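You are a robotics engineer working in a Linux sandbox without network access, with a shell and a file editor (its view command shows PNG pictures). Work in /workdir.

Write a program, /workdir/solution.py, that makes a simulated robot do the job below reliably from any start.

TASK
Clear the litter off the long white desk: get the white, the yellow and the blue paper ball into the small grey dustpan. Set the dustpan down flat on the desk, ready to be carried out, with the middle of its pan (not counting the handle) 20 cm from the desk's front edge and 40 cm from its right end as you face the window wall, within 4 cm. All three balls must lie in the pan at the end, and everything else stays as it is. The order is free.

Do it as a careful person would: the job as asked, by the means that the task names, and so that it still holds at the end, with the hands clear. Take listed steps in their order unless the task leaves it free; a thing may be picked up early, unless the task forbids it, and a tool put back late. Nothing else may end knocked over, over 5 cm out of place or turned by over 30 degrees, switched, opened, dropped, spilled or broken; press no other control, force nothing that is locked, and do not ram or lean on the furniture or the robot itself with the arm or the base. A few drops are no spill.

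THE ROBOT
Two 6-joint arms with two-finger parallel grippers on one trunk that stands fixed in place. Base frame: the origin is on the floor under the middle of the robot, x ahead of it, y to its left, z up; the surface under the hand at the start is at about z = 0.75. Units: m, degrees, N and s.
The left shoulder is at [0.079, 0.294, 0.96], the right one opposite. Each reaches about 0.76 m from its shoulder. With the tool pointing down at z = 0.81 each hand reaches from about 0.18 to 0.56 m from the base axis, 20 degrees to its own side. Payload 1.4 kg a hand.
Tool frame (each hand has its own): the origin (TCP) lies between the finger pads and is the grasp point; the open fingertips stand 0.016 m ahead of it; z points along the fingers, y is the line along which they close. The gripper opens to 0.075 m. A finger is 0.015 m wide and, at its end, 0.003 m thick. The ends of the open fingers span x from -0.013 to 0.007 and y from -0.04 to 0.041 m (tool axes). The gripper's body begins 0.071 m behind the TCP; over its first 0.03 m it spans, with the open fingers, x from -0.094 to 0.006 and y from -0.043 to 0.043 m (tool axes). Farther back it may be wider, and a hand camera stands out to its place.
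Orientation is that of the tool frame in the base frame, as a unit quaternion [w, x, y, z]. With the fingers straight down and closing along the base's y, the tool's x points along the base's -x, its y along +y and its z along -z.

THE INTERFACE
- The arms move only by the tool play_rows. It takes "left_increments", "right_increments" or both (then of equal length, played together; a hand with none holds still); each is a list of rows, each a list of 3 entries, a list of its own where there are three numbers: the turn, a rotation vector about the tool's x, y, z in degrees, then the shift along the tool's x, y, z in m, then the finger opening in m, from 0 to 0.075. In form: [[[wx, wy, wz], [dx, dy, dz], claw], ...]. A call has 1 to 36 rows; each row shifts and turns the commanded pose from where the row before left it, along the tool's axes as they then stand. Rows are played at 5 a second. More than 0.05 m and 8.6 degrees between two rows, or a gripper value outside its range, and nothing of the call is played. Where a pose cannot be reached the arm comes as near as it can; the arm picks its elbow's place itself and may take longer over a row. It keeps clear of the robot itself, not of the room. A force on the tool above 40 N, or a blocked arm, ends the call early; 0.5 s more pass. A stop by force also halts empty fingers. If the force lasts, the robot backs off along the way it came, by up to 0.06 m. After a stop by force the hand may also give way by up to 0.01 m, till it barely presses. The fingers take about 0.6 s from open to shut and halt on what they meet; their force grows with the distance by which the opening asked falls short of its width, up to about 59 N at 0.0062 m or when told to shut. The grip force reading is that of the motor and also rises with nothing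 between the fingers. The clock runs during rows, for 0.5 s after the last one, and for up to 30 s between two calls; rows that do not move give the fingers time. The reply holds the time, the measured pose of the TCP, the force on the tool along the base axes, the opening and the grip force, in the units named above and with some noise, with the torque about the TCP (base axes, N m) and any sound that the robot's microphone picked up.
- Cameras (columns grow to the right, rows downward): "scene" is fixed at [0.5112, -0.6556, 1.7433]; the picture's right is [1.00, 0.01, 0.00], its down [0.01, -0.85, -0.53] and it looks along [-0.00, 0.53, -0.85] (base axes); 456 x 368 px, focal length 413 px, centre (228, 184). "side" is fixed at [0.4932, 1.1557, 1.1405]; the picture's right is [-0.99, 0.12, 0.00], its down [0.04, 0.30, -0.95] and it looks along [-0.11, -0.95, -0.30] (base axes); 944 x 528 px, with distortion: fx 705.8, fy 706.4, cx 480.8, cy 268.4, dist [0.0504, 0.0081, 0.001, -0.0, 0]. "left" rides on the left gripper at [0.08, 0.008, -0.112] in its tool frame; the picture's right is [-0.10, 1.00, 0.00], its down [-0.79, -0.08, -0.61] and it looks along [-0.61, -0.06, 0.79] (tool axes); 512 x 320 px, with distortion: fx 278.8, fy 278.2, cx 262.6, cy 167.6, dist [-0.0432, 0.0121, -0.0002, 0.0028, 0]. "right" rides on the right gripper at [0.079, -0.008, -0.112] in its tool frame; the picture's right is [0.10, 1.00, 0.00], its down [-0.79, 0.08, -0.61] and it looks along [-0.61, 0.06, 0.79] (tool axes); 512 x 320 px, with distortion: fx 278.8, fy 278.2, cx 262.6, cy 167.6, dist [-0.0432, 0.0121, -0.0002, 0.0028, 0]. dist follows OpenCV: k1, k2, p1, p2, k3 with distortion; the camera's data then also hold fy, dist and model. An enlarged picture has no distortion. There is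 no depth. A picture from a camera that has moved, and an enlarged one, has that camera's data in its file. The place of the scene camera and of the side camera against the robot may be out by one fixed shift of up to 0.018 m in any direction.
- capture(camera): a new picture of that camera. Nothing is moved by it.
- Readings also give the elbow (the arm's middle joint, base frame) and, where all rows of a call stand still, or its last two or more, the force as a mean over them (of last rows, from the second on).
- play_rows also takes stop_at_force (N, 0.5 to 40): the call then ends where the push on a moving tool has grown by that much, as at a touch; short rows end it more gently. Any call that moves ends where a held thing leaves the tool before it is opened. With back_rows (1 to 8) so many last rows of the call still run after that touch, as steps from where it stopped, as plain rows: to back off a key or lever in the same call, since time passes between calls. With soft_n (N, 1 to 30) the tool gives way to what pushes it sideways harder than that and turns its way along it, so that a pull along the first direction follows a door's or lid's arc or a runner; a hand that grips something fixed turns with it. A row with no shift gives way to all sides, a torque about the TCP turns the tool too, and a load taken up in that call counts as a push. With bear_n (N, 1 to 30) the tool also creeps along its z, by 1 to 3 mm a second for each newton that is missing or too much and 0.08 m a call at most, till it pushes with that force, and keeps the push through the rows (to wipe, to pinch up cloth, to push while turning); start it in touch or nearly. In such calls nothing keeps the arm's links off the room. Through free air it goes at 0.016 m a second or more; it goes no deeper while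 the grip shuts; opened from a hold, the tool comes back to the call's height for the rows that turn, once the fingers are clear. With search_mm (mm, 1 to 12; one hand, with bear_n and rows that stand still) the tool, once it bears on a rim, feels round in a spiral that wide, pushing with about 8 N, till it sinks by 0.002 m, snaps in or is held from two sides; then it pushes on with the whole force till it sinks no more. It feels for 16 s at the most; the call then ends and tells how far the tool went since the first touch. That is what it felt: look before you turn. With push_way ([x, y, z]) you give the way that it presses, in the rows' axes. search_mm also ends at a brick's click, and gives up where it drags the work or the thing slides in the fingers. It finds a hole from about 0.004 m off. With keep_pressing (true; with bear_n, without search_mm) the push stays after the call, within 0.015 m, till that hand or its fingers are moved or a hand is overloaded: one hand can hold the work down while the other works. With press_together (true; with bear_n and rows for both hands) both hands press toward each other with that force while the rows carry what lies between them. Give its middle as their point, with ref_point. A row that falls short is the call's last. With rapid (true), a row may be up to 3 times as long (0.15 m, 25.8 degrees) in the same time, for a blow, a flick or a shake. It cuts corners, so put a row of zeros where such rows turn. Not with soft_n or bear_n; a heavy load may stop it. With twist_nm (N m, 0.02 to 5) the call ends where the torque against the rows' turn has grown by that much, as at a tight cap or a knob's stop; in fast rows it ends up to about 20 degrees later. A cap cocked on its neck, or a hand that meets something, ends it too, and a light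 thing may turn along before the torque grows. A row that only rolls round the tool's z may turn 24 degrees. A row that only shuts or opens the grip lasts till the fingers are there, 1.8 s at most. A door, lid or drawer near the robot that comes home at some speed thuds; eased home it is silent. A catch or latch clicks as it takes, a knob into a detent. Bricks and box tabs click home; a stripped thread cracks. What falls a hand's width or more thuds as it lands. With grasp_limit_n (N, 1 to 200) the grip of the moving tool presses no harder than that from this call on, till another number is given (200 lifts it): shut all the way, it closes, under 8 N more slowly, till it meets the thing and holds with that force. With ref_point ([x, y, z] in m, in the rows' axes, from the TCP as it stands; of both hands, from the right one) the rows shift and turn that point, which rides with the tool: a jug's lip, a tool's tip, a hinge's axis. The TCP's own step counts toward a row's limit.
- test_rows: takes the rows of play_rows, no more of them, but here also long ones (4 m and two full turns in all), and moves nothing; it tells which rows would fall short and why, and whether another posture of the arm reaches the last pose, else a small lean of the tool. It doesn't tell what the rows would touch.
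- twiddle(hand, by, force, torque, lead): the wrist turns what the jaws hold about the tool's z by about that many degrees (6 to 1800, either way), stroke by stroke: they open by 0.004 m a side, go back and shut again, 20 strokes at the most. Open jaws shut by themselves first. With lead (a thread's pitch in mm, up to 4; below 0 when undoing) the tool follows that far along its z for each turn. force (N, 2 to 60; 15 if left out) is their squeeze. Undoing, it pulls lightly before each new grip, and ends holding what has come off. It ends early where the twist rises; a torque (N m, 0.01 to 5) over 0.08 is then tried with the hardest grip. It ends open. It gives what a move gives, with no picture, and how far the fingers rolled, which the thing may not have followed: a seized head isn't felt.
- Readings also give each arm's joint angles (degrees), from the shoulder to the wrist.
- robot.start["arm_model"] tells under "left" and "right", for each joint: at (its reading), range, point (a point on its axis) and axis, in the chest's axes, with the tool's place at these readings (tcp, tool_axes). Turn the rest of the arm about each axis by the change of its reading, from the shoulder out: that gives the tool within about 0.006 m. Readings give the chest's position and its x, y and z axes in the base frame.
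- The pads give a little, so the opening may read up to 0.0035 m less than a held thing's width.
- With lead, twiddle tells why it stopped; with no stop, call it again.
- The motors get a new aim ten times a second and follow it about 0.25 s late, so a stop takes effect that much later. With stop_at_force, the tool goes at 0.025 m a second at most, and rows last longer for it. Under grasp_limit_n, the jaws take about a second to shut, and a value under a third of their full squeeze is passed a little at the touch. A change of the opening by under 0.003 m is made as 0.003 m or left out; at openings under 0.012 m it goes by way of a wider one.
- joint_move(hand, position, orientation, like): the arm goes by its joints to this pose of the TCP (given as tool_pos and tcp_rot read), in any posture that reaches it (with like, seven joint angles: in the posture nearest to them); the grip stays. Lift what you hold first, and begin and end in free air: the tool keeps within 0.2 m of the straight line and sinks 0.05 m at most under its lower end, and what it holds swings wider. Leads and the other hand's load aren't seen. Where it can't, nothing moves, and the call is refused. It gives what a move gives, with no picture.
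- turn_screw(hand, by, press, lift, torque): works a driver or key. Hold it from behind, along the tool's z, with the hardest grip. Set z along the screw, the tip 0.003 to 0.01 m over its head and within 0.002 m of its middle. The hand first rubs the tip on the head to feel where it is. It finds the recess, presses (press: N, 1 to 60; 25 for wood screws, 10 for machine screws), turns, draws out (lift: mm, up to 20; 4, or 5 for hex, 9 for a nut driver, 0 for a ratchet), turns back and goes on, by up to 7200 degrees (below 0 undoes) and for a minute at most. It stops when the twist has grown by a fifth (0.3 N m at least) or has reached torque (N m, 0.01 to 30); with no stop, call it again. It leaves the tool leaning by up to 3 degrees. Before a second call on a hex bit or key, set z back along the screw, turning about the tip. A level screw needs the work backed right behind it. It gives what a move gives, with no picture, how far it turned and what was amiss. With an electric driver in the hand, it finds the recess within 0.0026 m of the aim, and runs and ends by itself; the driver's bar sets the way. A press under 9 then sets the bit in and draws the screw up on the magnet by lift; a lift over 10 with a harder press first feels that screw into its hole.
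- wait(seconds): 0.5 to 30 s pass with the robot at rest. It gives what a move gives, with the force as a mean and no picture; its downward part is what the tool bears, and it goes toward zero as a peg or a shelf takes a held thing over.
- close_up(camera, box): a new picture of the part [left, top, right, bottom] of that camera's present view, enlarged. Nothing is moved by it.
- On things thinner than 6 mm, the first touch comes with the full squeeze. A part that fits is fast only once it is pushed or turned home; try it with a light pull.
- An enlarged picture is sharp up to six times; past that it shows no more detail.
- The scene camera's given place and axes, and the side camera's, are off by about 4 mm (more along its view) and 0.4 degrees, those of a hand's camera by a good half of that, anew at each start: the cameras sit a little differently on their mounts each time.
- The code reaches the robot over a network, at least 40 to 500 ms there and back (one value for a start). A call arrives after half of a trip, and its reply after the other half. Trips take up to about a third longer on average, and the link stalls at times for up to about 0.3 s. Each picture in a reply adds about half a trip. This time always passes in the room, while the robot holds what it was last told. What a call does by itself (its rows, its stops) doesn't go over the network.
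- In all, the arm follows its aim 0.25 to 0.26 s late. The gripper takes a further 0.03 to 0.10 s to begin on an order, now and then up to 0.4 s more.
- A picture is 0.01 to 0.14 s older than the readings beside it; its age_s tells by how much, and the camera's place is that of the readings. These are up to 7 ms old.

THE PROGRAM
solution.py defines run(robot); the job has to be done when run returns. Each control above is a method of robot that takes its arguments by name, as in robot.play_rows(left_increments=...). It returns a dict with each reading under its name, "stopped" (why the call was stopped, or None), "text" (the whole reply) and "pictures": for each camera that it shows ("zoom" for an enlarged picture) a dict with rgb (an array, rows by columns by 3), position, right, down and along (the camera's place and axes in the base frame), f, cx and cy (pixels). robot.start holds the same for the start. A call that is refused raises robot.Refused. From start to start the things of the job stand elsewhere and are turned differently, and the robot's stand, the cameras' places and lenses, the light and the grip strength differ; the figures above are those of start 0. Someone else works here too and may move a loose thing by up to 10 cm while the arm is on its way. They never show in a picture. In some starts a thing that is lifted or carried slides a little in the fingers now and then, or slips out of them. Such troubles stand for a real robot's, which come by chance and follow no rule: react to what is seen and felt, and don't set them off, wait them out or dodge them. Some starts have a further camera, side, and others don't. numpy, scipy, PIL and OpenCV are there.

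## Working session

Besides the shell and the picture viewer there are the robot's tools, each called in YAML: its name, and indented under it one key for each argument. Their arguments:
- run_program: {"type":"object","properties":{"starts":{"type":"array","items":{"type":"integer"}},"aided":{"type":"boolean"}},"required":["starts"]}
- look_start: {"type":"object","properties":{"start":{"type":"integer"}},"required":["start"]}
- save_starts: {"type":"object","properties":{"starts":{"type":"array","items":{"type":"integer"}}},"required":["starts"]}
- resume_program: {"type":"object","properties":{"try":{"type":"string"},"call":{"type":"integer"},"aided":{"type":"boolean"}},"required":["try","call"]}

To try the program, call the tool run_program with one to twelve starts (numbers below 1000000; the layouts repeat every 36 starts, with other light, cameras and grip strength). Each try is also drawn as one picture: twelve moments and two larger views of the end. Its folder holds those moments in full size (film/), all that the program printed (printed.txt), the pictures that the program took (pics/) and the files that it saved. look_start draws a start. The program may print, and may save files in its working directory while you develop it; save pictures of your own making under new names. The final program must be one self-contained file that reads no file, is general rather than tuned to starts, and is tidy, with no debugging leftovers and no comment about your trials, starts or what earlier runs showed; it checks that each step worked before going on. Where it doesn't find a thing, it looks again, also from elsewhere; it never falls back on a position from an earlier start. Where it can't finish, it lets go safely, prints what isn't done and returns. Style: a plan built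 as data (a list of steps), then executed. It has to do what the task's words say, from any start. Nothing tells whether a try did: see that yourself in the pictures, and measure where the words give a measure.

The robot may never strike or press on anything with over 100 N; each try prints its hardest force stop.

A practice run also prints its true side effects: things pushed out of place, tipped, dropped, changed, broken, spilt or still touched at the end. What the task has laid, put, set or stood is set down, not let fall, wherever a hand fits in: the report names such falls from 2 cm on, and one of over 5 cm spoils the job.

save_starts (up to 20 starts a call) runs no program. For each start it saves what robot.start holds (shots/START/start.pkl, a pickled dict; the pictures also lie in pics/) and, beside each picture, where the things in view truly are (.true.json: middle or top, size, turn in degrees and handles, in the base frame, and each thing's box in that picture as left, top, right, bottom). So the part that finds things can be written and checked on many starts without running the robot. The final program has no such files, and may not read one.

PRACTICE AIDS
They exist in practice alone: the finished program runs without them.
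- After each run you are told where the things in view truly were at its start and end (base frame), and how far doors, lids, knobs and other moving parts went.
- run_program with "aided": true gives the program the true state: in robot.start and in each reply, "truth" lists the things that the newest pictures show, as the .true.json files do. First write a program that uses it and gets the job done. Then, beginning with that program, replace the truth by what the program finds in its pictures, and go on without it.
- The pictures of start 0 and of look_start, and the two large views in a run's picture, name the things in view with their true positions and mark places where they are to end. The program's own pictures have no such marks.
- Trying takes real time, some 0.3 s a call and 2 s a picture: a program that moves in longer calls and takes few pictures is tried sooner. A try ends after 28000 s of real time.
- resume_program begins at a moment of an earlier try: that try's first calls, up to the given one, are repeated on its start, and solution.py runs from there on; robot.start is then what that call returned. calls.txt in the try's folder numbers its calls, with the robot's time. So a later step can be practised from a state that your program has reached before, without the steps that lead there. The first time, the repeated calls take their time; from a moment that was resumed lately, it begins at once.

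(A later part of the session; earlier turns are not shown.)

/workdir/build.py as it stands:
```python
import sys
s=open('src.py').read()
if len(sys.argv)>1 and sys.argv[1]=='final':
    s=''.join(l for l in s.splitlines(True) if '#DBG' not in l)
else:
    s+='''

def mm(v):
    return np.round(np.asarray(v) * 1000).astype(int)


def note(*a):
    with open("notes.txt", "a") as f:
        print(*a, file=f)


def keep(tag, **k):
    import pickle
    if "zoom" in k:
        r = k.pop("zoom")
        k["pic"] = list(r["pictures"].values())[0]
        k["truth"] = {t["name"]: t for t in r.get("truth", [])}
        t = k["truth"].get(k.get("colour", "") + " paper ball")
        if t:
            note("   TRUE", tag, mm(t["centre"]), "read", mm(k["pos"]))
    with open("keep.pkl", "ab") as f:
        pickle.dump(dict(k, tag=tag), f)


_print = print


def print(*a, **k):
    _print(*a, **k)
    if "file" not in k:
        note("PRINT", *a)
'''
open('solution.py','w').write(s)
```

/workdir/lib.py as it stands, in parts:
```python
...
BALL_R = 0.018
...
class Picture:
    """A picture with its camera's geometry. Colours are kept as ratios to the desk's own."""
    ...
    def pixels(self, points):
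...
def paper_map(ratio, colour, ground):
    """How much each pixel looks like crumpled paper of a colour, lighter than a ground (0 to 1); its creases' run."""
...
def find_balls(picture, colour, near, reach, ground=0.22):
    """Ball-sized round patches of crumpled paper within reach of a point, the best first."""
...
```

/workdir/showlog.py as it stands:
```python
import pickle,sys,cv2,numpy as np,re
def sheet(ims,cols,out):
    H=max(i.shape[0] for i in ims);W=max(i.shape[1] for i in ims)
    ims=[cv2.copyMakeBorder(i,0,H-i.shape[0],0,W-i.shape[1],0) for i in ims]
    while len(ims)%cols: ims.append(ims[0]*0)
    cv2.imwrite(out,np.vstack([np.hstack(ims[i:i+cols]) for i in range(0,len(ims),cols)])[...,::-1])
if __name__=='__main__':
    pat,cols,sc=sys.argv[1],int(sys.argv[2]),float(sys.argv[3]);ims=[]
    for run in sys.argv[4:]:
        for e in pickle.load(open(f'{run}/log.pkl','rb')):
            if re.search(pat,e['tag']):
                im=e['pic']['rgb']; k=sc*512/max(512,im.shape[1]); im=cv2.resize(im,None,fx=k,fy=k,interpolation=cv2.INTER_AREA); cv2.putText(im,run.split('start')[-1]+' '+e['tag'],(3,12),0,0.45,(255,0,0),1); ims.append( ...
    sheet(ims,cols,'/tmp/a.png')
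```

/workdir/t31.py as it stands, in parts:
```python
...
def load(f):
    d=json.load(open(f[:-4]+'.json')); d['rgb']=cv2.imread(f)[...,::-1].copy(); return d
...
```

run_program:
  starts: [2052,2054,2056,2059,2064,2067,2069,2071,2075,2077,2080,2085]
  aided: true

```text
start 2052: the program ran to its end; ended at 382 s after 268 calls; force stops 0; side effects: none; picture: runs/025_start2052/film.png
truly, at the start (base frame, m): white paper ball middle [0.48, 0.173, 0.766], turned 51.0 degrees; dustpan top [0.549, -0.102, 0.755], turned 6.0 degrees; yellow paper ball middle [0.611, 0.077, 0.766], turned -23.0 degrees; blue paper ball middle [0.628, 0.182, 0.766], turned 180.0 degrees; small dustpan middle [0.511, -0.106, 0.782], turned 6.0 degrees; long desk top top [0.57, 0.08, 0.75], turned -90.0 degrees; yellow dust cloth middle [0.565, 0.465, 0.751], its own corners [[0.461, 0.554, 0.751], [0.474, 0.367, 0.751], [0.66, 0.385, 0.758], [0.649, 0.569, 0.751]], 96% lying open; spray cleaner trigger middle [0.696, 0.427, 0.975], turned to -0.0 degrees (shut 0.0, open 20.0)
truly, at the end (base frame, m): white paper ball middle [0.461, -0.098, 0.774], turned 43.0 degrees; dustpan top [0.402, -0.106, 0.755], turned 90.0 degrees; yellow paper ball middle [0.611, 0.077, 0.766], turned -23.0 degrees; blue paper ball middle [0.587, 0.196, 0.765], turned 42.0 degrees; small dustpan middle [0.402, -0.144, 0.782], turned 90.0 degrees; long desk top top [0.57, 0.08, 0.75], turned -90.0 degrees; yellow dust cloth middle [0.565, 0.465, 0.751], its own corners [[0.461, 0.554, 0.751], [0.474, 0.367, 0.751], [0.66, 0.385, 0.758], [0.649, 0.569, 0.751]], 96% lying open
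truly, parts that move: spray cleaner trigger turns from 0 (shut) to 20 (open) degrees: -0 at the start, -0 to -0 on the way, -0 at the end; desk fan speed dial turns from 0 (shut) to 120 (open) degrees: 0 at the start, 0 to 0 on the way, 0 at the end; desk lamp switch slides from 0 (shut) to 2 (open) mm: -0 at the start, -0 to -0 on the way, -0 at the end; desk fan vanes turns from 0 (shut) to 180 (open) degrees: 0 at the start, 0 to 0 on the way, 0 at the end

start 2054: the program ran to its end; ended at 331 s after 233 calls; force stops 0; side effects: none; picture: runs/025_start2054/film.png
truly, at the start (base frame, m): white paper ball middle [0.44, 0.175, 0.766], turned -64.0 degrees; dustpan top [0.495, -0.048, 0.755], turned 91.0 degrees; yellow paper ball middle [0.547, 0.15, 0.766], turned -22.0 degrees; blue paper ball middle [0.55, 0.243, 0.766], turned -12.0 degrees; small dustpan middle [0.496, -0.086, 0.782], turned 91.0 degrees; long desk top top [0.57, 0.08, 0.75], turned -90.0 degrees; yellow dust cloth middle [0.565, 0.465, 0.751], its own corners [[0.461, 0.554, 0.751], [0.474, 0.367, 0.751], [0.66, 0.385, 0.758], [0.649, 0.569, 0.751]], 96% lying open
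truly, at the end (base frame, m): white paper ball middle [0.458, 0.169, 0.766], turned -15.0 degrees; dustpan top [0.401, -0.107, 0.755], turned 91.0 degrees; yellow paper ball middle [0.547, 0.15, 0.766], turned -22.0 degrees; blue paper ball middle [0.55, 0.243, 0.766], turned -12.0 degrees; small dustpan middle [0.402, -0.145, 0.782], turned 91.0 degrees; long desk top top [0.57, 0.08, 0.75], turned -90.0 degrees; yellow dust cloth middle [0.565, 0.465, 0.751], its own corners [[0.461, 0.554, 0.751], [0.474, 0.367, 0.751], [0.66, 0.385, 0.758], [0.649, 0.569, 0.751]], 96% lying open
truly, parts that move: desk fan speed dial turns from 0 (shut) to 120 (open) degrees: 0 at the start, 0 to 0 on the way, 0 at the end; desk fan vanes turns from 0 (shut) to 180 (open) degrees: 0 at the start, 0 to 0 on the way, 0 at the end; desk lamp switch slides from 0 (shut) to 2 (open) mm: -0 at the start, -0 to -0 on the way, -0 at the end; spray cleaner trigger turns from 0 (shut) to 20 (open) degrees: -0 at the start, -0 to -0 on the way, -0 at the end

start 2056: the program ran to its end; ended at 418 s after 242 calls; force stops 0; side effects: none; picture: runs/025_start2056/film.png
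truly, at the start (base frame, m): white paper ball middle [0.448, 0.146, 0.766], turned -147.0 degrees; dustpan top [0.61, -0.092, 0.755], turned 90.0 degrees; yellow paper ball middle [0.539, 0.095, 0.766], turned -86.0 degrees; blue paper ball middle [0.527, 0.283, 0.766], turned -82.0 degrees; small dustpan middle [0.61, -0.13, 0.782], turned 90.0 degrees; long desk top top [0.57, 0.08, 0.75], turned -90.0 degrees; sponge middle [0.66, 0.31, 0.766]; yellow dust cloth middle [0.565, 0.465, 0.751], its own corners [[0.461, 0.554, 0.751], [0.474, 0.367, 0.751], [0.66, 0.385, 0.758], [0.649, 0.569, 0.751]], 96% lying open; spray cleaner trigger middle [0.696, 0.428, 0.975], turned to -0.0 degrees (shut 0.0, open 20.0); spray cleaner middle [0.73, 0.415, 0.885], turned -20.0 degrees; lid middle [0.79, 0.28, 0.96], turned -90.0 degrees
truly, at the end (base frame, m): white paper ball middle [0.441, 0.148, 0.766], turned 173.0 degrees; dustpan top [0.397, -0.102, 0.755], turned 89.0 degrees; yellow paper ball middle [0.539, 0.095, 0.766], turned -86.0 degrees; blue paper ball middle [0.527, 0.283, 0.766], turned -82.0 degrees; small dustpan middle [0.396, -0.14, 0.782], turned 89.0 degrees; long desk top top [0.57, 0.08, 0.75], turned -90.0 degrees; yellow dust cloth middle [0.565, 0.465, 0.751], its own corners [[0.461, 0.554, 0.751], [0.474, 0.367, 0.751], [0.66, 0.385, 0.758], [0.649, 0.569, 0.751]], 96% lying open
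truly, parts that move: spray cleaner trigger turns from 0 (shut) to 20 (open) degrees: -0 at the start, -0 to -0 on the way, -0 at the end; desk fan speed dial turns from 0 (shut) to 120 (open) degrees: 0 at the start, 0 to 0 on the way, 0 at the end; desk fan vanes turns from 0 (shut) to 180 (open) degrees: 0 at the start, 0 to 0 on the way, 0 at the end; desk lamp switch slides from 0 (shut) to 2 (open) mm: -0 at the start, -0 to -0 on the way, -0 at the end; blue chest top drawer slides from 0 (shut) to 280 (open) mm: 0 at the start, 0 to 0 on the way, 0 at the end

start 2059: the program ran to its end; ended at 404 s after 265 calls; force stops 0; side effects: none; picture: runs/025_start2059/film.png
truly, at the start (base frame, m): white paper ball middle [0.473, 0.173, 0.766], turned -157.0 degrees; dustpan top [0.61, -0.142, 0.755], turned 90.0 degrees; yellow paper ball middle [0.578, 0.043, 0.766], turned 120.0 degrees; blue paper ball middle [0.643, 0.142, 0.766], turned 57.0 degrees; small dustpan middle [0.61, -0.18, 0.782], turned 90.0 degrees; long desk top top [0.57, 0.03, 0.75], turned -90.0 degrees; yellow dust cloth middle [0.565, 0.415, 0.751], its own corners [[0.461, 0.504, 0.751], [0.474, 0.317, 0.751], [0.66, 0.335, 0.758], [0.649, 0.519, 0.751]], 96% lying open; spray cleaner trigger middle [0.696, 0.377, 0.975], turned to -0.0 degrees (shut 0.0, open 20.0)
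truly, at the end (base frame, m): white paper ball middle [0.454, -0.158, 0.769], turned 157.0 degrees; dustpan top [0.403, -0.154, 0.755], turned 92.0 degrees; yellow paper ball middle [0.594, 0.035, 0.765], turned -25.0 degrees; blue paper ball middle [0.643, 0.142, 0.766], turned 57.0 degrees; small dustpan middle [0.404, -0.192, 0.782], turned 92.0 degrees; long desk top top [0.57, 0.03, 0.75], turned -90.0 degrees; yellow dust cloth middle [0.565, 0.415, 0.751], its own corners [[0.461, 0.504, 0.751], [0.474, 0.317, 0.751], [0.66, 0.335, 0.758], [0.649, 0.519, 0.751]], 96% lying open
truly, parts that move: spray cleaner trigger turns from 0 (shut) to 20 (open) degrees: -0 at the start, -0 to -0 on the way, -0 at the end; desk fan speed dial turns from 0 (shut) to 120 (open) degrees: 0 at the start, 0 to 0 on the way, 0 at the end; desk fan vanes turns from 0 (shut) to 180 (open) degrees: 0 at the start, 0 to 0 on the way, 0 at the end; desk lamp switch slides from 0 (shut) to 2 (open) mm: -0 at the start, -0 to -0 on the way, -0 at the end

start 2064: the program ran to its end; ended at 453 s after 261 calls; force stops 0; side effects: none; picture: runs/025_start2064/film.png
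truly, at the start (base frame, m): white paper ball middle [0.565, 0.268, 0.766], turned 83.0 degrees; dustpan top [0.56, -0.132, 0.755], turned -6.0 degrees; yellow paper ball middle [0.599, 0.073, 0.766], turned -150.0 degrees; blue paper ball middle [0.687, 0.172, 0.766], turned 6.0 degrees; small dustpan middle [0.522, -0.128, 0.782], turned -6.0 degrees; long desk top top [0.57, 0.03, 0.75], turned -90.0 degrees; yellow dust cloth middle [0.565, 0.415, 0.751], its own corners [[0.461, 0.504, 0.751], [0.474, 0.317, 0.751], [0.66, 0.335, 0.758], [0.649, 0.519, 0.751]], 96% lying open; spray cleaner trigger middle [0.696, 0.377, 0.975], turned to -0.0 degrees (shut 0.0, open 20.0)
truly, at the end (base frame, m): white paper ball middle [0.457, -0.133, 0.77], turned 30.0 degrees; dustpan top [0.404, -0.151, 0.755], turned 91.0 degrees; yellow paper ball middle [0.595, 0.077, 0.766], turned 53.0 degrees; blue paper ball middle [0.687, 0.172, 0.766], turned 6.0 degrees; small dustpan middle [0.405, -0.189, 0.782], turned 91.0 degrees; long desk top top [0.57, 0.03, 0.75], turned -90.0 degrees; yellow dust cloth middle [0.565, 0.415, 0.751], its own corners [[0.461, 0.504, 0.751], [0.474, 0.317, 0.751], [0.66, 0.335, 0.758], [0.649, 0.519, 0.751]], 96% lying open
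truly, parts that move: spray cleaner trigger turns from 0 (shut) to 20 (open) degrees: -0 at the start, -0 to -0 on the way, -0 at the end; desk lamp switch slides from 0 (shut) to 2 (open) mm: -0 at the start, -0 to -0 on the way, -0 at the end; desk fan speed dial turns from 0 (shut) to 120 (open) degrees: 0 at the start, 0 to 0 on the way, 0 at the end; desk fan vanes turns from 0 (shut) to 180 (open) degrees: 0 at the start, 0 to 0 on the way, 0 at the end

start 2067: the program ran to its end; ended at 352 s after 244 calls; force stops 0; side effects: none; picture: runs/025_start2067/film.png
truly, at the start (base frame, m): white paper ball middle [0.557, 0.073, 0.766], turned 162.0 degrees; dustpan top [0.543, -0.215, 0.755], turned 2.0 degrees; yellow paper ball middle [0.626, -0.005, 0.766], turned 68.0 degrees; blue paper ball middle [0.667, 0.058, 0.766], turned -88.0 degrees; small dustpan middle [0.505, -0.217, 0.782], turned 2.0 degrees; long desk top top [0.62, -0.02, 0.75], turned -90.0 degrees; yellow dust cloth middle [0.615, 0.365, 0.751], its own corners [[0.511, 0.454, 0.751], [0.524, 0.267, 0.751], [0.71, 0.285, 0.758], [0.699, 0.469, 0.751]], 96% lying open
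truly, at the end (base frame, m): white paper ball middle [0.543, 0.075, 0.766], turned 106.0 degrees; dustpan top [0.448, -0.2, 0.755], turned 87.0 degrees; yellow paper ball middle [0.626, -0.005, 0.766], turned 68.0 degrees; blue paper ball middle [0.667, 0.058, 0.766], turned -88.0 degrees; small dustpan middle [0.446, -0.238, 0.782], turned 87.0 degrees; long desk top top [0.62, -0.02, 0.75], turned -90.0 degrees
truly, parts that move: desk fan speed dial turns from 0 (shut) to 120 (open) degrees: 0 at the start, 0 to 0 on the way, 0 at the end; desk fan vanes turns from 0 (shut) to 180 (open) degrees: 0 at the start, 0 to 0 on the way, 0 at the end; spray cleaner trigger turns from 0 (shut) to 20 (open) degrees: -0 at the start, -0 to -0 on the way, -0 at the end

start 2069: the program ran to its end; ended at 410 s after 284 calls; force stops 0; side effects: none; picture: runs/025_start2069/film.png
truly, at the start (base frame, m): white paper ball middle [0.493, 0.162, 0.766], turned -39.0 degrees; dustpan top [0.61, -0.142, 0.755], turned 90.0 degrees; yellow paper ball middle [0.564, 0.047, 0.766], turned -16.0 degrees; blue paper ball middle [0.618, 0.094, 0.766], turned -94.0 degrees; small dustpan middle [0.61, -0.18, 0.782], turned 90.0 degrees; long desk top top [0.57, 0.03, 0.75], turned -90.0 degrees; yellow dust cloth middle [0.565, 0.415, 0.751], its own corners [[0.461, 0.504, 0.751], [0.474, 0.317, 0.751], [0.66, 0.335, 0.758], [0.649, 0.519, 0.751]], 96% lying open; spray cleaner trigger middle [0.696, 0.377, 0.975], turned to -0.0 degrees (shut 0.0, open 20.0)
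truly, at the end (base frame, m): white paper ball middle [0.435, -0.184, 0.769], turned -54.0 degrees; dustpan top [0.384, -0.17, 0.755], turned 91.0 degrees; yellow paper ball middle [0.578, 0.04, 0.766], turned -11.0 degrees; blue paper ball middle [0.618, 0.094, 0.766], turned -94.0 degrees; small dustpan middle [0.385, -0.208, 0.782], turned 91.0 degrees; long desk top top [0.57, 0.03, 0.75], turned -90.0 degrees; yellow dust cloth middle [0.565, 0.415, 0.751], its own corners [[0.461, 0.504, 0.751], [0.474, 0.317, 0.751], [0.66, 0.335, 0.758], [0.649, 0.519, 0.751]], 96% lying open
truly, parts that move: spray cleaner trigger turns from 0 (shut) to 20 (open) degrees: -0 at the start, -0 to -0 on the way, -0 at the end; desk fan speed dial turns from 0 (shut) to 120 (open) degrees: 0 at the start, 0 to 0 on the way, 0 at the end; desk fan vanes turns from 0 (shut) to 180 (open) degrees: 0 at the start, 0 to 0 on the way, 0 at the end; desk lamp switch slides from 0 (shut) to 2 (open) mm: -0 at the start, -0 to -0 on the way, -0 at the end; blue chest top drawer slides from 0 (shut) to 280 (open) mm: 0 at the start, 0 to 0 on the way, 0 at the end
Setback: the dustpan's handle is not where it was

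start 2071: the program ran to its end; ended at 398 s after 268 calls; force stops 0; side effects: none; picture: runs/025_start2071/film.png
truly, at the start (base frame, m): white paper ball middle [0.482, 0.153, 0.766], turned 20.0 degrees; dustpan top [0.521, -0.181, 0.755], turned 6.0 degrees; yellow paper ball middle [0.545, 0.025, 0.766], turned -130.0 degrees; blue paper ball middle [0.676, 0.096, 0.766], turned -17.0 degrees; small dustpan middle [0.483, -0.185, 0.782], turned 6.0 degrees; long desk top top [0.57, -0.02, 0.75], turned -90.0 degrees; yellow dust cloth middle [0.565, 0.365, 0.751], its own corners [[0.461, 0.454, 0.751], [0.474, 0.267, 0.751], [0.66, 0.285, 0.758], [0.649, 0.469, 0.751]], 96% lying open; spray cleaner trigger middle [0.696, 0.327, 0.975], turned to -0.0 degrees (shut 0.0, open 20.0)
truly, at the end (base frame, m): white paper ball middle [0.438, -0.19, 0.77], turned -52.0 degrees; dustpan top [0.391, -0.198, 0.755], turned 90.0 degrees; yellow paper ball middle [0.554, 0.023, 0.766], turned 160.0 degrees; blue paper ball middle [0.676, 0.096, 0.766], turned -17.0 degrees; small dustpan middle [0.391, -0.236, 0.782], turned 90.0 degrees; long desk top top [0.57, -0.02, 0.75], turned -90.0 degrees; yellow dust cloth middle [0.565, 0.365, 0.751], its own corners [[0.461, 0.454, 0.751], [0.474, 0.267, 0.751], [0.66, 0.285, 0.758], [0.649, 0.469, 0.751]], 96% lying open
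truly, parts that move: spray cleaner trigger turns from 0 (shut) to 20 (open) degrees: -0 at the start, -0 to -0 on the way, -0 at the end; desk fan speed dial turns from 0 (shut) to 120 (open) degrees: 0 at the start, 0 to 0 on the way, 0 at the end; desk fan vanes turns from 0 (shut) to 180 (open) degrees: 0 at the start, 0 to 0 on the way, 0 at the end; desk lamp switch slides from 0 (shut) to 2 (open) mm: -0 at the start, -0 to -0 on the way, -0 at the end

start 2075: the program ran to its end; ended at 488 s after 284 calls; force stops 0; side effects: none; picture: runs/025_start2075/film.png
truly, at the start (base frame, m): white paper ball middle [0.493, 0.223, 0.766], turned 130.0 degrees; dustpan top [0.535, -0.183, 0.755], turned -10.0 degrees; yellow paper ball middle [0.577, 0.098, 0.766], turned 83.0 degrees; blue paper ball middle [0.646, 0.113, 0.766], turned -174.0 degrees; small dustpan middle [0.498, -0.176, 0.782], turned -10.0 degrees; long desk top top [0.57, 0.03, 0.75], turned -90.0 degrees; yellow dust cloth middle [0.565, 0.415, 0.751], its own corners [[0.461, 0.504, 0.751], [0.474, 0.317, 0.751], [0.66, 0.335, 0.758], [0.649, 0.519, 0.751]], 96% lying open; spray cleaner trigger middle [0.696, 0.377, 0.975], turned to -0.0 degrees (shut 0.0, open 20.0)
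truly, at the end (base frame, m): white paper ball middle [0.455, -0.132, 0.77], turned 92.0 degrees; dustpan top [0.401, -0.149, 0.755], turned 91.0 degrees; yellow paper ball middle [0.556, 0.114, 0.766], turned 131.0 degrees; blue paper ball middle [0.646, 0.113, 0.766], turned -174.0 degrees; small dustpan middle [0.401, -0.187, 0.782], turned 91.0 degrees; long desk top top [0.57, 0.03, 0.75], turned -90.0 degrees; yellow dust cloth middle [0.565, 0.415, 0.751], its own corners [[0.461, 0.504, 0.751], [0.474, 0.317, 0.751], [0.66, 0.335, 0.758], [0.649, 0.519, 0.751]], 96% lying open
truly, parts that move: spray cleaner trigger turns from 0 (shut) to 20 (open) degrees: -0 at the start, -0 to -0 on the way, -0 at the end; desk fan speed dial turns from 0 (shut) to 120 (open) degrees: 0 at the start, 0 to 0 on the way, 0 at the end; desk lamp switch slides from 0 (shut) to 2 (open) mm: -0 at the start, -0 to -0 on the way, -0 at the end; desk fan vanes turns from 0 (shut) to 180 (open) degrees: 0 at the start, 0 to 0 on the way, 0 at the end

start 2077: the program ran to its end; ended at 217 s after 145 calls; force stops 0; side effects: none; picture: runs/025_start2077/film.png
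truly, at the start (base frame, m): white paper ball middle [0.497, 0.272, 0.766], turned -146.0 degrees; dustpan top [0.61, -0.142, 0.755], turned 90.0 degrees; yellow paper ball middle [0.519, 0.076, 0.766], turned -125.0 degrees; blue paper ball middle [0.525, 0.159, 0.766], turned -104.0 degrees; small dustpan middle [0.61, -0.18, 0.782], turned 90.0 degrees; long desk top top [0.57, 0.03, 0.75], turned -90.0 degrees; sponge middle [0.66, 0.26, 0.766]; yellow dust cloth middle [0.565, 0.415, 0.751], its own corners [[0.461, 0.504, 0.751], [0.474, 0.317, 0.751], [0.66, 0.335, 0.758], [0.649, 0.519, 0.751]], 96% lying open; spray cleaner trigger middle [0.696, 0.377, 0.975], turned to -0.0 degrees (shut 0.0, open 20.0); spray cleaner middle [0.73, 0.365, 0.885], turned -20.0 degrees; lid middle [0.79, 0.23, 0.96], turned -90.0 degrees
truly, at the end (base frame, m): white paper ball middle [0.497, 0.272, 0.766], turned -146.0 degrees; dustpan top [0.406, -0.162, 0.755], turned 88.0 degrees; yellow paper ball middle [0.519, 0.076, 0.766], turned -125.0 degrees; blue paper ball middle [0.525, 0.159, 0.766], turned -104.0 degrees; small dustpan middle [0.405, -0.2, 0.782], turned 88.0 degrees; long desk top top [0.57, 0.03, 0.75], turned -90.0 degrees; yellow dust cloth middle [0.565, 0.415, 0.751], its own corners [[0.461, 0.504, 0.751], [0.474, 0.317, 0.751], [0.66, 0.335, 0.758], [0.649, 0.519, 0.751]], 96% lying open
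truly, parts that move: spray cleaner trigger turns from 0 (shut) to 20 (open) degrees: -0 at the start, -0 to -0 on the way, -0 at the end; desk fan speed dial turns from 0 (shut) to 120 (open) degrees: 0 at the start, 0 to 0 on the way, 0 at the end; desk fan vanes turns from 0 (shut) to 180 (open) degrees: 0 at the start, 0 to 0 on the way, 0 at the end; desk lamp switch slides from 0 (shut) to 2 (open) mm: -0 at the start, -0 to -0 on the way, -0 at the end

start 2080: the program ran to its end; ended at 461 s after 303 calls; force stops 0; side effects: none; picture: runs/025_start2080/film.png
truly, at the start (base frame, m): white paper ball middle [0.532, 0.23, 0.766], turned 133.0 degrees; dustpan top [0.487, -0.176, 0.755], turned -13.0 degrees; yellow paper ball middle [0.586, 0.089, 0.766], turned -79.0 degrees; blue paper ball middle [0.7, 0.119, 0.766], turned 113.0 degrees; small dustpan middle [0.451, -0.167, 0.782], turned -13.0 degrees; long desk top top [0.57, 0.03, 0.75], turned -90.0 degrees; yellow dust cloth middle [0.565, 0.415, 0.751], its own corners [[0.461, 0.504, 0.751], [0.474, 0.317, 0.751], [0.66, 0.335, 0.758], [0.649, 0.519, 0.751]], 96% lying open; spray cleaner trigger middle [0.696, 0.377, 0.975], turned to -0.0 degrees (shut 0.0, open 20.0)
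truly, at the end (base frame, m): white paper ball middle [0.454, -0.134, 0.77], turned 99.0 degrees; dustpan top [0.4, -0.155, 0.755], turned 92.0 degrees; yellow paper ball middle [0.583, 0.101, 0.763], turned -20.0 degrees; blue paper ball middle [0.7, 0.119, 0.766], turned 113.0 degrees; small dustpan middle [0.401, -0.193, 0.782], turned 92.0 degrees; long desk top top [0.57, 0.03, 0.75], turned -90.0 degrees; yellow dust cloth middle [0.565, 0.415, 0.751], its own corners [[0.461, 0.504, 0.751], [0.474, 0.317, 0.751], [0.66, 0.335, 0.758], [0.649, 0.519, 0.751]], 96% lying open
truly, parts that move: spray cleaner trigger turns from 0 (shut) to 20 (open) degrees: -0 at the start, -0 to -0 on the way, -0 at the end; desk fan speed dial turns from 0 (shut) to 120 (open) degrees: 0 at the start, 0 to 0 on the way, 0 at the end; desk fan vanes turns from 0 (shut) to 180 (open) degrees: 0 at the start, 0 to 0 on the way, 0 at the end; desk lamp switch slides from 0 (shut) to 2 (open) mm: -0 at the start, -0 to -0 on the way, -0 at the end; blue chest top drawer slides from 0 (shut) to 280 (open) mm: 0 at the start, 0 to 0 on the way, 0 at the end

start 2085: the program ran to its end; ended at 385 s after 262 calls; force stops 0; side effects: none; picture: runs/025_start2085/film.png
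truly, at the start (base frame, m): white paper ball middle [0.506, 0.154, 0.766], turned 99.0 degrees; dustpan top [0.61, -0.092, 0.755], turned 90.0 degrees; yellow paper ball middle [0.593, 0.077, 0.766], turned 80.0 degrees; blue paper ball middle [0.691, 0.207, 0.766], turned -41.0 degrees; small dustpan middle [0.61, -0.13, 0.782], turned 90.0 degrees; long desk top top [0.57, 0.08, 0.75], turned -90.0 degrees; yellow dust cloth middle [0.565, 0.465, 0.751], its own corners [[0.461, 0.554, 0.751], [0.474, 0.367, 0.751], [0.66, 0.385, 0.758], [0.649, 0.569, 0.751]], 96% lying open; spray cleaner trigger middle [0.696, 0.427, 0.975], turned to -0.0 degrees (shut 0.0, open 20.0)
truly, at the end (base frame, m): white paper ball middle [0.451, -0.103, 0.77], turned 74.0 degrees; dustpan top [0.399, -0.11, 0.755], turned 89.0 degrees; yellow paper ball middle [0.495, 0.108, 0.766], turned 31.0 degrees; blue paper ball middle [0.691, 0.207, 0.766], turned -41.0 degrees; small dustpan middle [0.398, -0.148, 0.782], turned 89.0 degrees; long desk top top [0.57, 0.08, 0.75], turned -90.0 degrees; yellow dust cloth middle [0.565, 0.465, 0.751], its own corners [[0.461, 0.554, 0.751], [0.474, 0.367, 0.751], [0.66, 0.385, 0.758], [0.649, 0.569, 0.751]], 96% lying open
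truly, parts that move: spray cleaner trigger turns from 0 (shut) to 20 (open) degrees: -0 at the start, -0 to -0 on the way, -0 at the end; desk fan speed dial turns from 0 (shut) to 120 (open) degrees: 0 at the start, 0 to 0 on the way, 0 at the end; desk fan vanes turns from 0 (shut) to 180 (open) degrees: 0 at the start, 0 to 0 on the way, 0 at the end; desk lamp switch slides from 0 (shut) to 2 (open) mm: -0 at the start, -0 to -0 on the way, -0 at the end
```

```bash
cd /workdir; grep -H EXP runs/025*/notes.txt | sed 's/runs.025_start//; s/.notes.txt:EXP//; s/stopped in //; s/(left hand): //; s/the fingers missed.*/MISS/; s/the held thing.*/LEFT/; s/moved //' | sort -k4,4n -k6,6n -s | cut -c1-80; tail -12 runs/025_start2077/notes.txt | cut -c1-150
```

```text
2054 white d -15 tilt 14 r 403 w 27 23 [15 -5  0] ok
2077 white d -15 tilt 14 r 438 w 0 0 [0 0 0] grip the white ball is not where it
2056 white d -15 tilt 15 r 415 w 22 21 [18 -6  0] ok
2085 yellow d -15 tilt 15 r 497 w 28 25 [22  0  0] ok
2067 white d -15 tilt 19 r 531 w 26 24 [ 24 -15   0] ok
2075 yellow d -15 tilt 23 r 528 w 26 23 [ 35 -14   0] ok
2069 yellow d -15 tilt 25 r 560 w 24 22 [ 19 -13   0] ok
2080 yellow d -15 tilt 27 r 538 w 24 24 [20 -9  0] ok
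2064 yellow d -15 tilt 30 r 562 w 31 28 [ 29 -25   0] ok
2071 yellow d -15 tilt 31 r 569 w 32 29 [ 8 -7  0] ok
2052 blue d -15 tilt 33 r 578 w 26 25 [17 -8  0] ok
2059 yellow d -15 tilt 37 r 599 w 24 24 [-2  2  0] ok
2054 white d -12 tilt 13 r 413 w 28 0 [5 0 0] lift row 3 LEFT
2077 white d -12 tilt 14 r 438 w 0 0 [0 0 0] grip the white ball is not where it
2056 white d -12 tilt 15 r 419 w 25 22 [11 -5  0] ok
2085 yellow d -12 tilt 19 r 517 w 24 24 [-1 -3  0] ok
2067 white d -12 tilt 20 r 536 w 25 23 [ 21 -10   0] ok
2069 yellow d -12 tilt 24 r 558 w 26 23 [22 -8  0] ok
2080 yellow d -12 tilt 29 r 551 w 26 25 [ 9 -6  0] ok
2059 yellow d -12 tilt 31 r 583 w 24 0 [ -1 -47  -1] carry row 4 LEFT
2071 yellow d -12 tilt 31 r 571 w 29 29 [ 3 -6  0] ok
2075 yellow d -12 tilt 33 r 565 w 25 25 [-12   3   0] ok
2052 blue d -12 tilt 34 r 589 w 23 23 [ 0 -5  0] ok
2064 yellow d -12 tilt 40 r 598 w 28 28 [-12   5   0] ok
2056 white d -8 tilt 14 r 419 w 27 24 [ 5 -1  0] ok
2077 white d -8 tilt 14 r 438 w 0 0 [0 0 0] grip the white ball is not where it 
2054 white d -8 tilt 15 r 406 w 35 31 [ 7 -1  0] ok
2085 yellow d -8 tilt 19 r 517 w 26 25 [-7  1  0] ok
2067 white d -8 tilt 22 r 546 w 26 23 [12 -4  0] ok
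2069 yellow d -8 tilt 27 r 573 w 26 24 [6 0 0] ok
2071 yellow d -8 tilt 27 r 555 w 31 28 [ 13 -11   0] ok
2059 yellow d -8 tilt 29 r 569 w 25 23 [ 27 -12   0] ok
2075 yellow d -8 tilt 29 r 551 w 28 26 [0 2 0] ok
2080 yellow d -8 tilt 30 r 546 w 25 24 [ 0 -2  0] ok
2052 blue d -8 tilt 32 r 580 w 24 23 [10  5  0] ok
2064 yellow d -8 tilt 36 r 585 w 32 30 [ 6 -2  0] ok
2056 white d -4 tilt 14 r 431 w 27 25 [-11   3   0] ok
2077 white d -4 tilt 14 r 438 w 0 0 [0 0 0] grip the white ball is not where it 
2054 white d -4 tilt 15 r 413 w 28 26 [-3  2  0] ok
2085 yellow d -4 tilt 17 r 510 w 27 25 [-1  2  0] ok
2067 white d -4 tilt 26 r 559 w 28 25 [-22  14   0] ok
2069 yellow d -4 tilt 28 r 581 w 26 24 [-3 -2  0] ok
2080 yellow d -4 tilt 28 r 543 w 24 24 [ 5 -3  0] ok
2071 yellow d -4 tilt 29 r 561 w 32 28 [ 7 -5  0] ok
2075 yellow d -4 tilt 29 r 553 w 28 25 [-1  2  0] ok
2052 blue d -4 tilt 31 r 572 w 24 23 [14 -2  0] ok
2064 yellow d -4 tilt 32 r 565 w 33 30 [18 -9  0] ok
2059 yellow d -4 tilt 37 r 581 w 33 30 [16 57  0] ok
2054 white d 0 tilt 14 r 400 w 29 26 [12 -6  0] ok
2056 white d 0 tilt 15 r 417 w 36 24 [2 2 0] ok
2077 white d 0 tilt 15 r 438 w 0 0 [0 0 0] grip the white ball is not where it w
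2085 yellow d 0 tilt 16 r 500 w 24 22 [-4  0  0] ok
2069 yellow d 0 tilt 24 r 564 w 25 24 [ 9 -3  0] ok
2067 white d 0 tilt 27 r 559 w 26 26 [-21   9   0] ok
2071 yellow d 0 tilt 29 r 561 w 27 24 [ 5 -2  0] ok
2080 yellow d 0 tilt 30 r 547 w 25 25 [4 0 0] ok
2059 yellow d 0 tilt 31 r 578 w 28 26 [6 1 0] ok
2075 yellow d 0 tilt 31 r 555 w 0 0 [-18  11   0] grip MISS
2052 blue d 0 tilt 35 r 586 w 22 22 [-8  2  0] ok
2064 yellow d 0 tilt 38 r 585 w 32 28 [-5  3  0] ok
2054 white d 3 tilt 14 r 410 w 26 26 [-3  1  0] ok
2056 white d 3 tilt 15 r 419 w 27 24 [-4  1  0] ok
2077 white d 3 tilt 15 r 438 w 0 0 [0 0 0] grip the white ball is not where it w
2067 white d 3 tilt 19 r 533 w 28 25 [11 -7  0] ok
2080 yellow d 3 tilt 20 r 506 w 24 24 [47 18  0] ok
2069 yellow d 3 tilt 26 r 566 w 27 25 [2 0 0] ok
2075 yellow d 3 tilt 26 r 540 w 32 29 [ 7 -5  0] ok
2059 yellow d 3 tilt 27 r 564 w 24 22 [10 -8  0] ok
2071 yellow d 3 tilt 30 r 558 w 32 29 [4 1 0] ok
2085 yellow d 3 tilt 30 r 563 w 0 0 [-61  16   0] grip MISS
2052 blue d 3 tilt 31 r 571 w 22 20 [ 1 -1  0] ok
2064 yellow d 3 tilt 38 r 585 w 0 0 [-18  17   0] grip MISS
2077 white d 6 tilt 14 r 438 w 0 0 [0 0 0] grip the white ball is not where it w
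2054 white d 6 tilt 15 r 418 w 32 30 [-19   0   0] ok
2056 white d 6 tilt 15 r 418 w 26 23 [-8  2  0] ok
2085 yellow d 6 tilt 17 r 509 w 27 25 [-6  0  0] ok
2075 yellow d 6 tilt 26 r 534 w 32 29 [ 6 -1  0] ok
2064 yellow d 6 tilt 27 r 544 w 30 29 [40 -1  0] ok
2067 white d 6 tilt 27 r 559 w 0 0 [-26   6   0] grip MISS
2069 yellow d 6 tilt 28 r 579 w 26 25 [-14   1   0] ok
2071 yellow d 6 tilt 30 r 558 w 25 24 [ 0 -7  0] ok
2080 yellow d 6 tilt 30 r 549 w 25 23 [-10   4   0] ok
2052 blue d 6 tilt 35 r 590 w 22 20 [-18   8   0] ok
2059 yellow d 6 tilt 43 r 601 w 0 0 [-13 -19   0] grip MISS
2054 white d 9 tilt 14 r 400 w 36 32 [7 1 0] ok
2056 white d 9 tilt 14 r 434 w 28 25 [-14   7   0] ok
2077 white d 9 tilt 15 r 438 w 0 0 [0 0 0] grip the white ball is not where it w
2085 yellow d 9 tilt 16 r 503 w 0 0 [-28   5   0] grip MISS
2067 white d 9 tilt 23 r 546 w 26 25 [-16   4   0] ok
2069 yellow d 9 tilt 27 r 568 w 27 25 [-5  6  0] ok
2075 yellow d 9 tilt 30 r 549 w 0 0 [-18  12   0] grip MISS
2071 yellow d 9 tilt 34 r 579 w 30 27 [-19  17   0] ok
2052 blue d 9 tilt 35 r 586 w 0 0 [-48   7  -1] grip MISS
2059 yellow d 9 tilt 36 r 589 w 0 0 [-20  15   0] grip MISS
2080 yellow d 9 tilt 37 r 567 w 0 0 [-16  16   0] grip MISS
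2064 yellow d 9 tilt 39 r 591 w 0 0 [-48   8   0] grip MISS
2054 white d 13 tilt 14 r 407 w 29 25 [-3  2  0] ok
2056 white d 13 tilt 14 r 424 w 27 25 [-6 -1  0] ok
2077 white d 13 tilt 14 r 438 w 0 0 [0 0 0] grip the white ball is not where it 
2067 white d 13 tilt 19 r 530 w 25 25 [3 5 0] ok
2069 yellow d 13 tilt 29 r 583 w 26 24 [-22  12   0] ok
2075 yellow d 13 tilt 30 r 551 w 26 24 [-20   6   0] ok
2059 yellow d 13 tilt 31 r 577 w 24 22 [-7  3  0] ok
2080 yellow d 13 tilt 32 r 561 w 0 0 [-62  -6  -3] grip MISS
2071 yellow d 13 tilt 34 r 577 w 0 0 [-12  18   0] grip MISS
2085 yellow d 13 tilt 34 r 578 w 0 0 [-12  10   0] grip MISS
2052 blue d 13 tilt 37 r 596 w 0 0 [-9  8  0] grip MISS
2064 yellow d 13 tilt 37 r 581 w 0 0 [-14   8   0] grip MISS
  lost 0.495987206697464
EXP white d 13 tilt 14 r 438 w 0 0 moved [0 0 0] grip the white ball is not where it was
  view 0.66 [521 268 767] lean -1.0 miss 0.1 tilt 13 lag [ 0  1 -1] in hand [-44  -4 172]
  view 0.58 [514 253 768] lean -2.9 miss 0.2 tilt 14 lag [-3  3  3] in hand [ 8 59 94]
  view 0.60 [472 258 780] lean -6.1 miss 1.2 tilt 14 lag [-1  0  3] in hand [31  4 84]
  lost 0.18271355837174263
EXP white d -4 tilt 14 r 438 w 0 0 moved [0 0 0] grip the white ball is not where it was
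  view 0.71 [521 268 767] lean -1.0 miss 0.1 tilt 14 lag [-2  2 -2] in hand [-44  -6 173]
  view 0.55 [515 252 768] lean -2.6 miss 0.2 tilt 14 lag [-2  0  4] in hand [ 9 62 94]
  view 0.59 [471 257 781] lean -6.4 miss 1.3 tilt 14 lag [ 1 -2  5] in hand [33  6 85]
  lost 0.17782779917827418
EXP white d 3 tilt 15 r 438 w 0 0 moved [0 0 0] grip the white ball is not where it was
```

```bash
cd /workdir; ls runs/025_start2077/pics/*.png | xargs -n1 basename | tr '\n' ' '; grep -n "seek\|lost\|view" runs/025_start2077/notes.txt | cut -c1-120 | head -30
```

```text
000_left.png 000_right.png 000_scene.png 000_side.png 008_scene.png 009_zoom.png 010_zoom.png 013_right.png 015_right.png 033_scene.png 034_zoom.png 035_scene.png 037_left.png 040_left.png 042_left.png 045_left.png 050_scene.png 051_scene.png 053_left.png 056_left.png 058_left.png 061_left.png 066_scene.png 067_scene.png 069_left.png 072_left.png 074_left.png 077_left.png 082_scene.png 083_scene.png 085_left.png 088_left.png 090_left.png 092_left.png 097_scene.png 098_scene.png 100_left.png 102_left.png 105_left.png 107_left.png 112_scene.png 113_scene.png 115_left.png 117_left.png 120_left.png 122_left.png 127_scene.png 128_scene.png 130_left.png 132_left.png 135_left.png 137_left.png 141_scene.png 142_scene.png 144_left.png 146_left.png 148_left.png 151_left.png 155_scene.png 156_scene.png 158_left.png 160_left.png 162_left.png 165_left.png 169_scene.png 3: seek white 0.82 [487 287 766] True
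4: seek yellow 0.97 [514  86 766] True
5: seek blue 0.96 [522 172 766] True
17:  view 0.68 [520 267 767] lean -1.0 miss 0.1 tilt 14 lag [-2  1  1] in hand [-42  -6 175]
18:  view 0.56 [513 253 768] lean -2.7 miss 0.2 tilt 14 lag [-4 -1  1] in hand [ 8 63 92]
19:  view 0.60 [472 260 778] lean -7.7 miss 1.1 tilt 14 lag [ 0 -1  0] in hand [31  6 82]
20:  lost 0.1843644680323478
22:  view 0.68 [521 267 767] lean -1.0 miss 0.1 tilt 14 lag [-1  3  2] in hand [-43  -8 176]
23:  view 0.57 [515 253 767] lean -2.4 miss 0.2 tilt 14 lag [-1 -2  3] in hand [11 64 94]
24:  view 0.56 [471 258 779] lean -6.6 miss 1.2 tilt 14 lag [-1 -1  3] in hand [31  6 84]
25:  lost 0.18298030976445265
27:  view 0.68 [521 267 767] lean -1.0 miss 0.1 tilt 14 lag [-1  2 -2] in hand [-44  -7 172]
28:  view 0.55 [515 253 767] lean -2.4 miss 0.2 tilt 14 lag [-2 -2  3] in hand [10 64 94]
29:  view 0.57 [471 258 780] lean -6.6 miss 1.3 tilt 14 lag [-1  0  4] in hand [31  5 84]
30:  lost 0.17799437182990632
32:  view 0.67 [520 268 767] lean -1.0 miss 0.1 tilt 14 lag [-1 -1  3] in hand [-42  -3 177]
33:  view 0.58 [514 253 768] lean -2.6 miss 0.2 tilt 14 lag [-5 -1  5] in hand [ 7 64 95]
34:  view 0.59 [472 259 779] lean -7.1 miss 1.2 tilt 14 lag [-1 -1  3] in hand [30  6 84]
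35:  lost 0.1805713889613258
37:  view 0.69 [521 267 767] lean -1.0 miss 0.1 tilt 14 lag [-1  1  1] in hand [-42  -6 175]
38:  view 0.56 [515 252 768] lean -2.6 miss 0.2 tilt 14 lag [-2 -1  3] in hand [10 63 93]
39:  view 0.60 [471 258 780] lean -6.7 miss 1.2 tilt 15 lag [0 0 3] in hand [33  5 84]
40:  lost 0.1772046514164065
42:  view 0.68 [521 268 767] lean -1.0 miss 0.1 tilt 14 lag [-1  0 -2] in hand [-43  -5 172]
43:  view 0.57 [515 253 768] lean -2.6 miss 0.2 tilt 14 lag [-2  0  3] in hand [10 62 93]
44:  view 0.59 [472 258 779] lean -6.7 miss 1.2 tilt 14 lag [-1  0  4] in hand [31  5 85]
45:  lost 0.17931310798102293
47:  view 0.69 [521 267 767] lean -1.0 miss 0.1 tilt 14 lag [-1  0  0] in hand [-43  -4 173]
48:  view 0.58 [516 253 767] lean -2.3 miss 0.2 tilt 14 lag [ 0 -2  5] in hand [11 64 95]
49:  view 0.58 [471 257 780] lean -6.7 miss 1.2 tilt 14 lag [1 0 4] in hand [33  5 85]
```

```bash
cd /workdir; python - <<'E'
import cv2,glob,numpy as np
from showlog import sheet
ims=[]
for n in (10,37,40,42,45):
    f=glob.glob(f'runs/025_start2077/pics/{n:03d}_*.png')[0]
    im=cv2.imread(f)[...,::-1].copy(); k=620/im.shape[1]; im=cv2.resize(im,None,fx=k,fy=k,interpolation=cv2.INTER_AREA)[:400]
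    cv2.putText(im,f.split('/')[-1],(3,12),0,0.45,(255,0,0),1); ims.append(im)
sheet(ims,2,'/tmp/a.png')
E
cat t31.py | head -30; sed -n 1,40p t30.py
```

```text
# all pan close-ups of runs: candidates per colour
import sys,glob,json,cv2,numpy as np,pickle
import lib
from lib import *
lib.note=lambda *a:None
def load(f):
    d=json.load(open(f[:-4]+'.json')); d['rgb']=cv2.imread(f)[...,::-1].copy(); return d
def pan_zooms(run):
    fs=sorted(glob.glob(run+'/pics/*.png')); out=[]
    for a,b in zip(fs,fs[1:]):
        if a.endswith('_scene.png') and not a.endswith('000_scene.png') and b.endswith('_zoom.png'):
            out.append((a,b))
    return out
if __name__=='__main__':
    from multiprocessing import Pool
    def work(ab):
        a,b=ab
        S=Picture(load(a)); pan=find_pan(S,np.array([0.52,-0.1,0.75]),0.35)
        return a,b,tuple(pan)
    todo=[ab for r in sys.argv[1:] for ab in pan_zooms(r)]
    with Pool(8) as p: R=p.map(work,todo)
    pickle.dump(R,open('panzooms.pkl','wb')); print(len(R))
import sys,numpy as np
from t27 import *
for run in sys.argv[1:]:
    G,x,rms=prepare(run)
    print(run,'rms %.2f'%rms,'dq',np.degrees(x[:6]))
    W=[l.split()[-1] for l in open(run+'/notes.txt') if 'ball width' in l]
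    S=[l.strip() for a,l in zip(open(run+'/notes.txt').readlines(),open(run+'/notes.txt').readlines()[1:]) if 'settle' in l and ' view' in a]
    for k,(g,t) in enumerate(G):
        e=g[4]; est=(g[3]['ball']-e['view'][0])@e['view'][1]@g[3]['skew']
        pos,rot=pose(x,e)
        print('  ',e['colour'][:3],'tilt %.0f'%tilt_of(rot),'true ih',e['true_ih']*1000,'est',est*1000,'above %.1f'%((pos-t)[2]*1000),'lean %.1f est %.1f'%(e['true_lean'],tilt_of(e['view'][1]@g[3]['skew'])-tilt_of(e['view'][1])),S[k] if len(S)==len(G) else '',W[k] if len(W)==len(G) else '')
```

View /tmp/a.png

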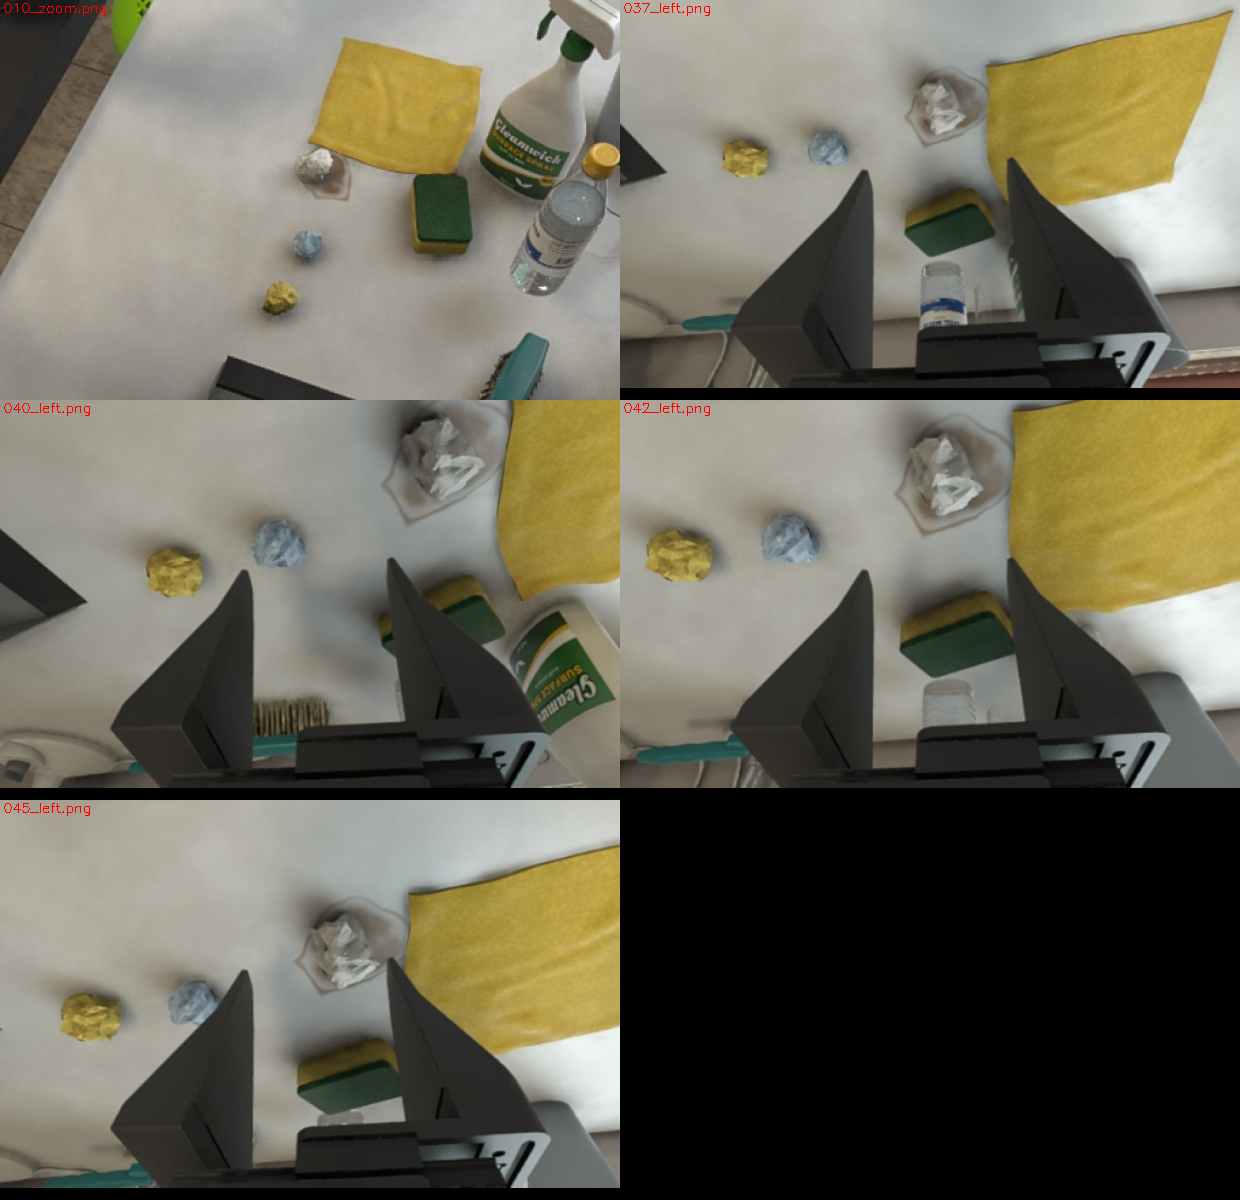

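```bash
cd /workdir; python build.py; cp solution.py lib.py; cat > t39.py <<'E'
from t31 import *
from showlog import sheet
def show(f,colour,near,reach):
    d=load(f);P=Picture(d);near=np.array(near)
    box=P.box(near,reach+4*BALL_R); radius=BALL_R*P.focal[0]/np.linalg.norm(near-P.position); scale=min(14/radius,1.8)
    r=cv2.resize(P.ratio[box[1]:box[3],box[0]:box[2]],None,fx=scale,fy=scale,interpolation=cv2.INTER_AREA if scale<1 else cv2.INTER_CUBIC)
    paper,run=paper_map(r,colour,0.22)
    im=np.clip(r*180,0,255).astype(np.uint8); pm=np.dstack([(paper*255).astype(np.uint8)]*3)
    k=300/im.shape[1]
    im=cv2.resize(im,None,fx=k,fy=k,interpolation=cv2.INTER_CUBIC); pm=cv2.resize(pm,None,fx=k,fy=k,interpolation=cv2.INTER_NEAREST)
    for s in find_balls(P,colour,near,reach)[:3]:
        u,v=(P.pixels(P.position+s.ray)-box[:2]+0.5)*scale*k
        cv2.circle(im,(int(u),int(v)),2,(255,0,0),-1); cv2.putText(im,'%.2f'%s.score,(int(u)+3,int(v)),0,0.4,(255,0,0),1)
    rb=np.log(r[...,2]/r[...,0]); rb=cv2.resize(np.clip(128+rb*500,0,255).astype(np.uint8),im.shape[1::-1])
    return [im,pm,np.dstack([rb]*3)]
if __name__=='__main__':
    ims=[]
    for n in (37,40,42,45):
        ims+=show(f'runs/025_start2077/pics/{n:03d}_left.png','white',[0.515,0.26,0.766],0.04)
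    sheet(ims,3,'/tmp/a.png')
E
python t39.py
```

```text
(no output)
```

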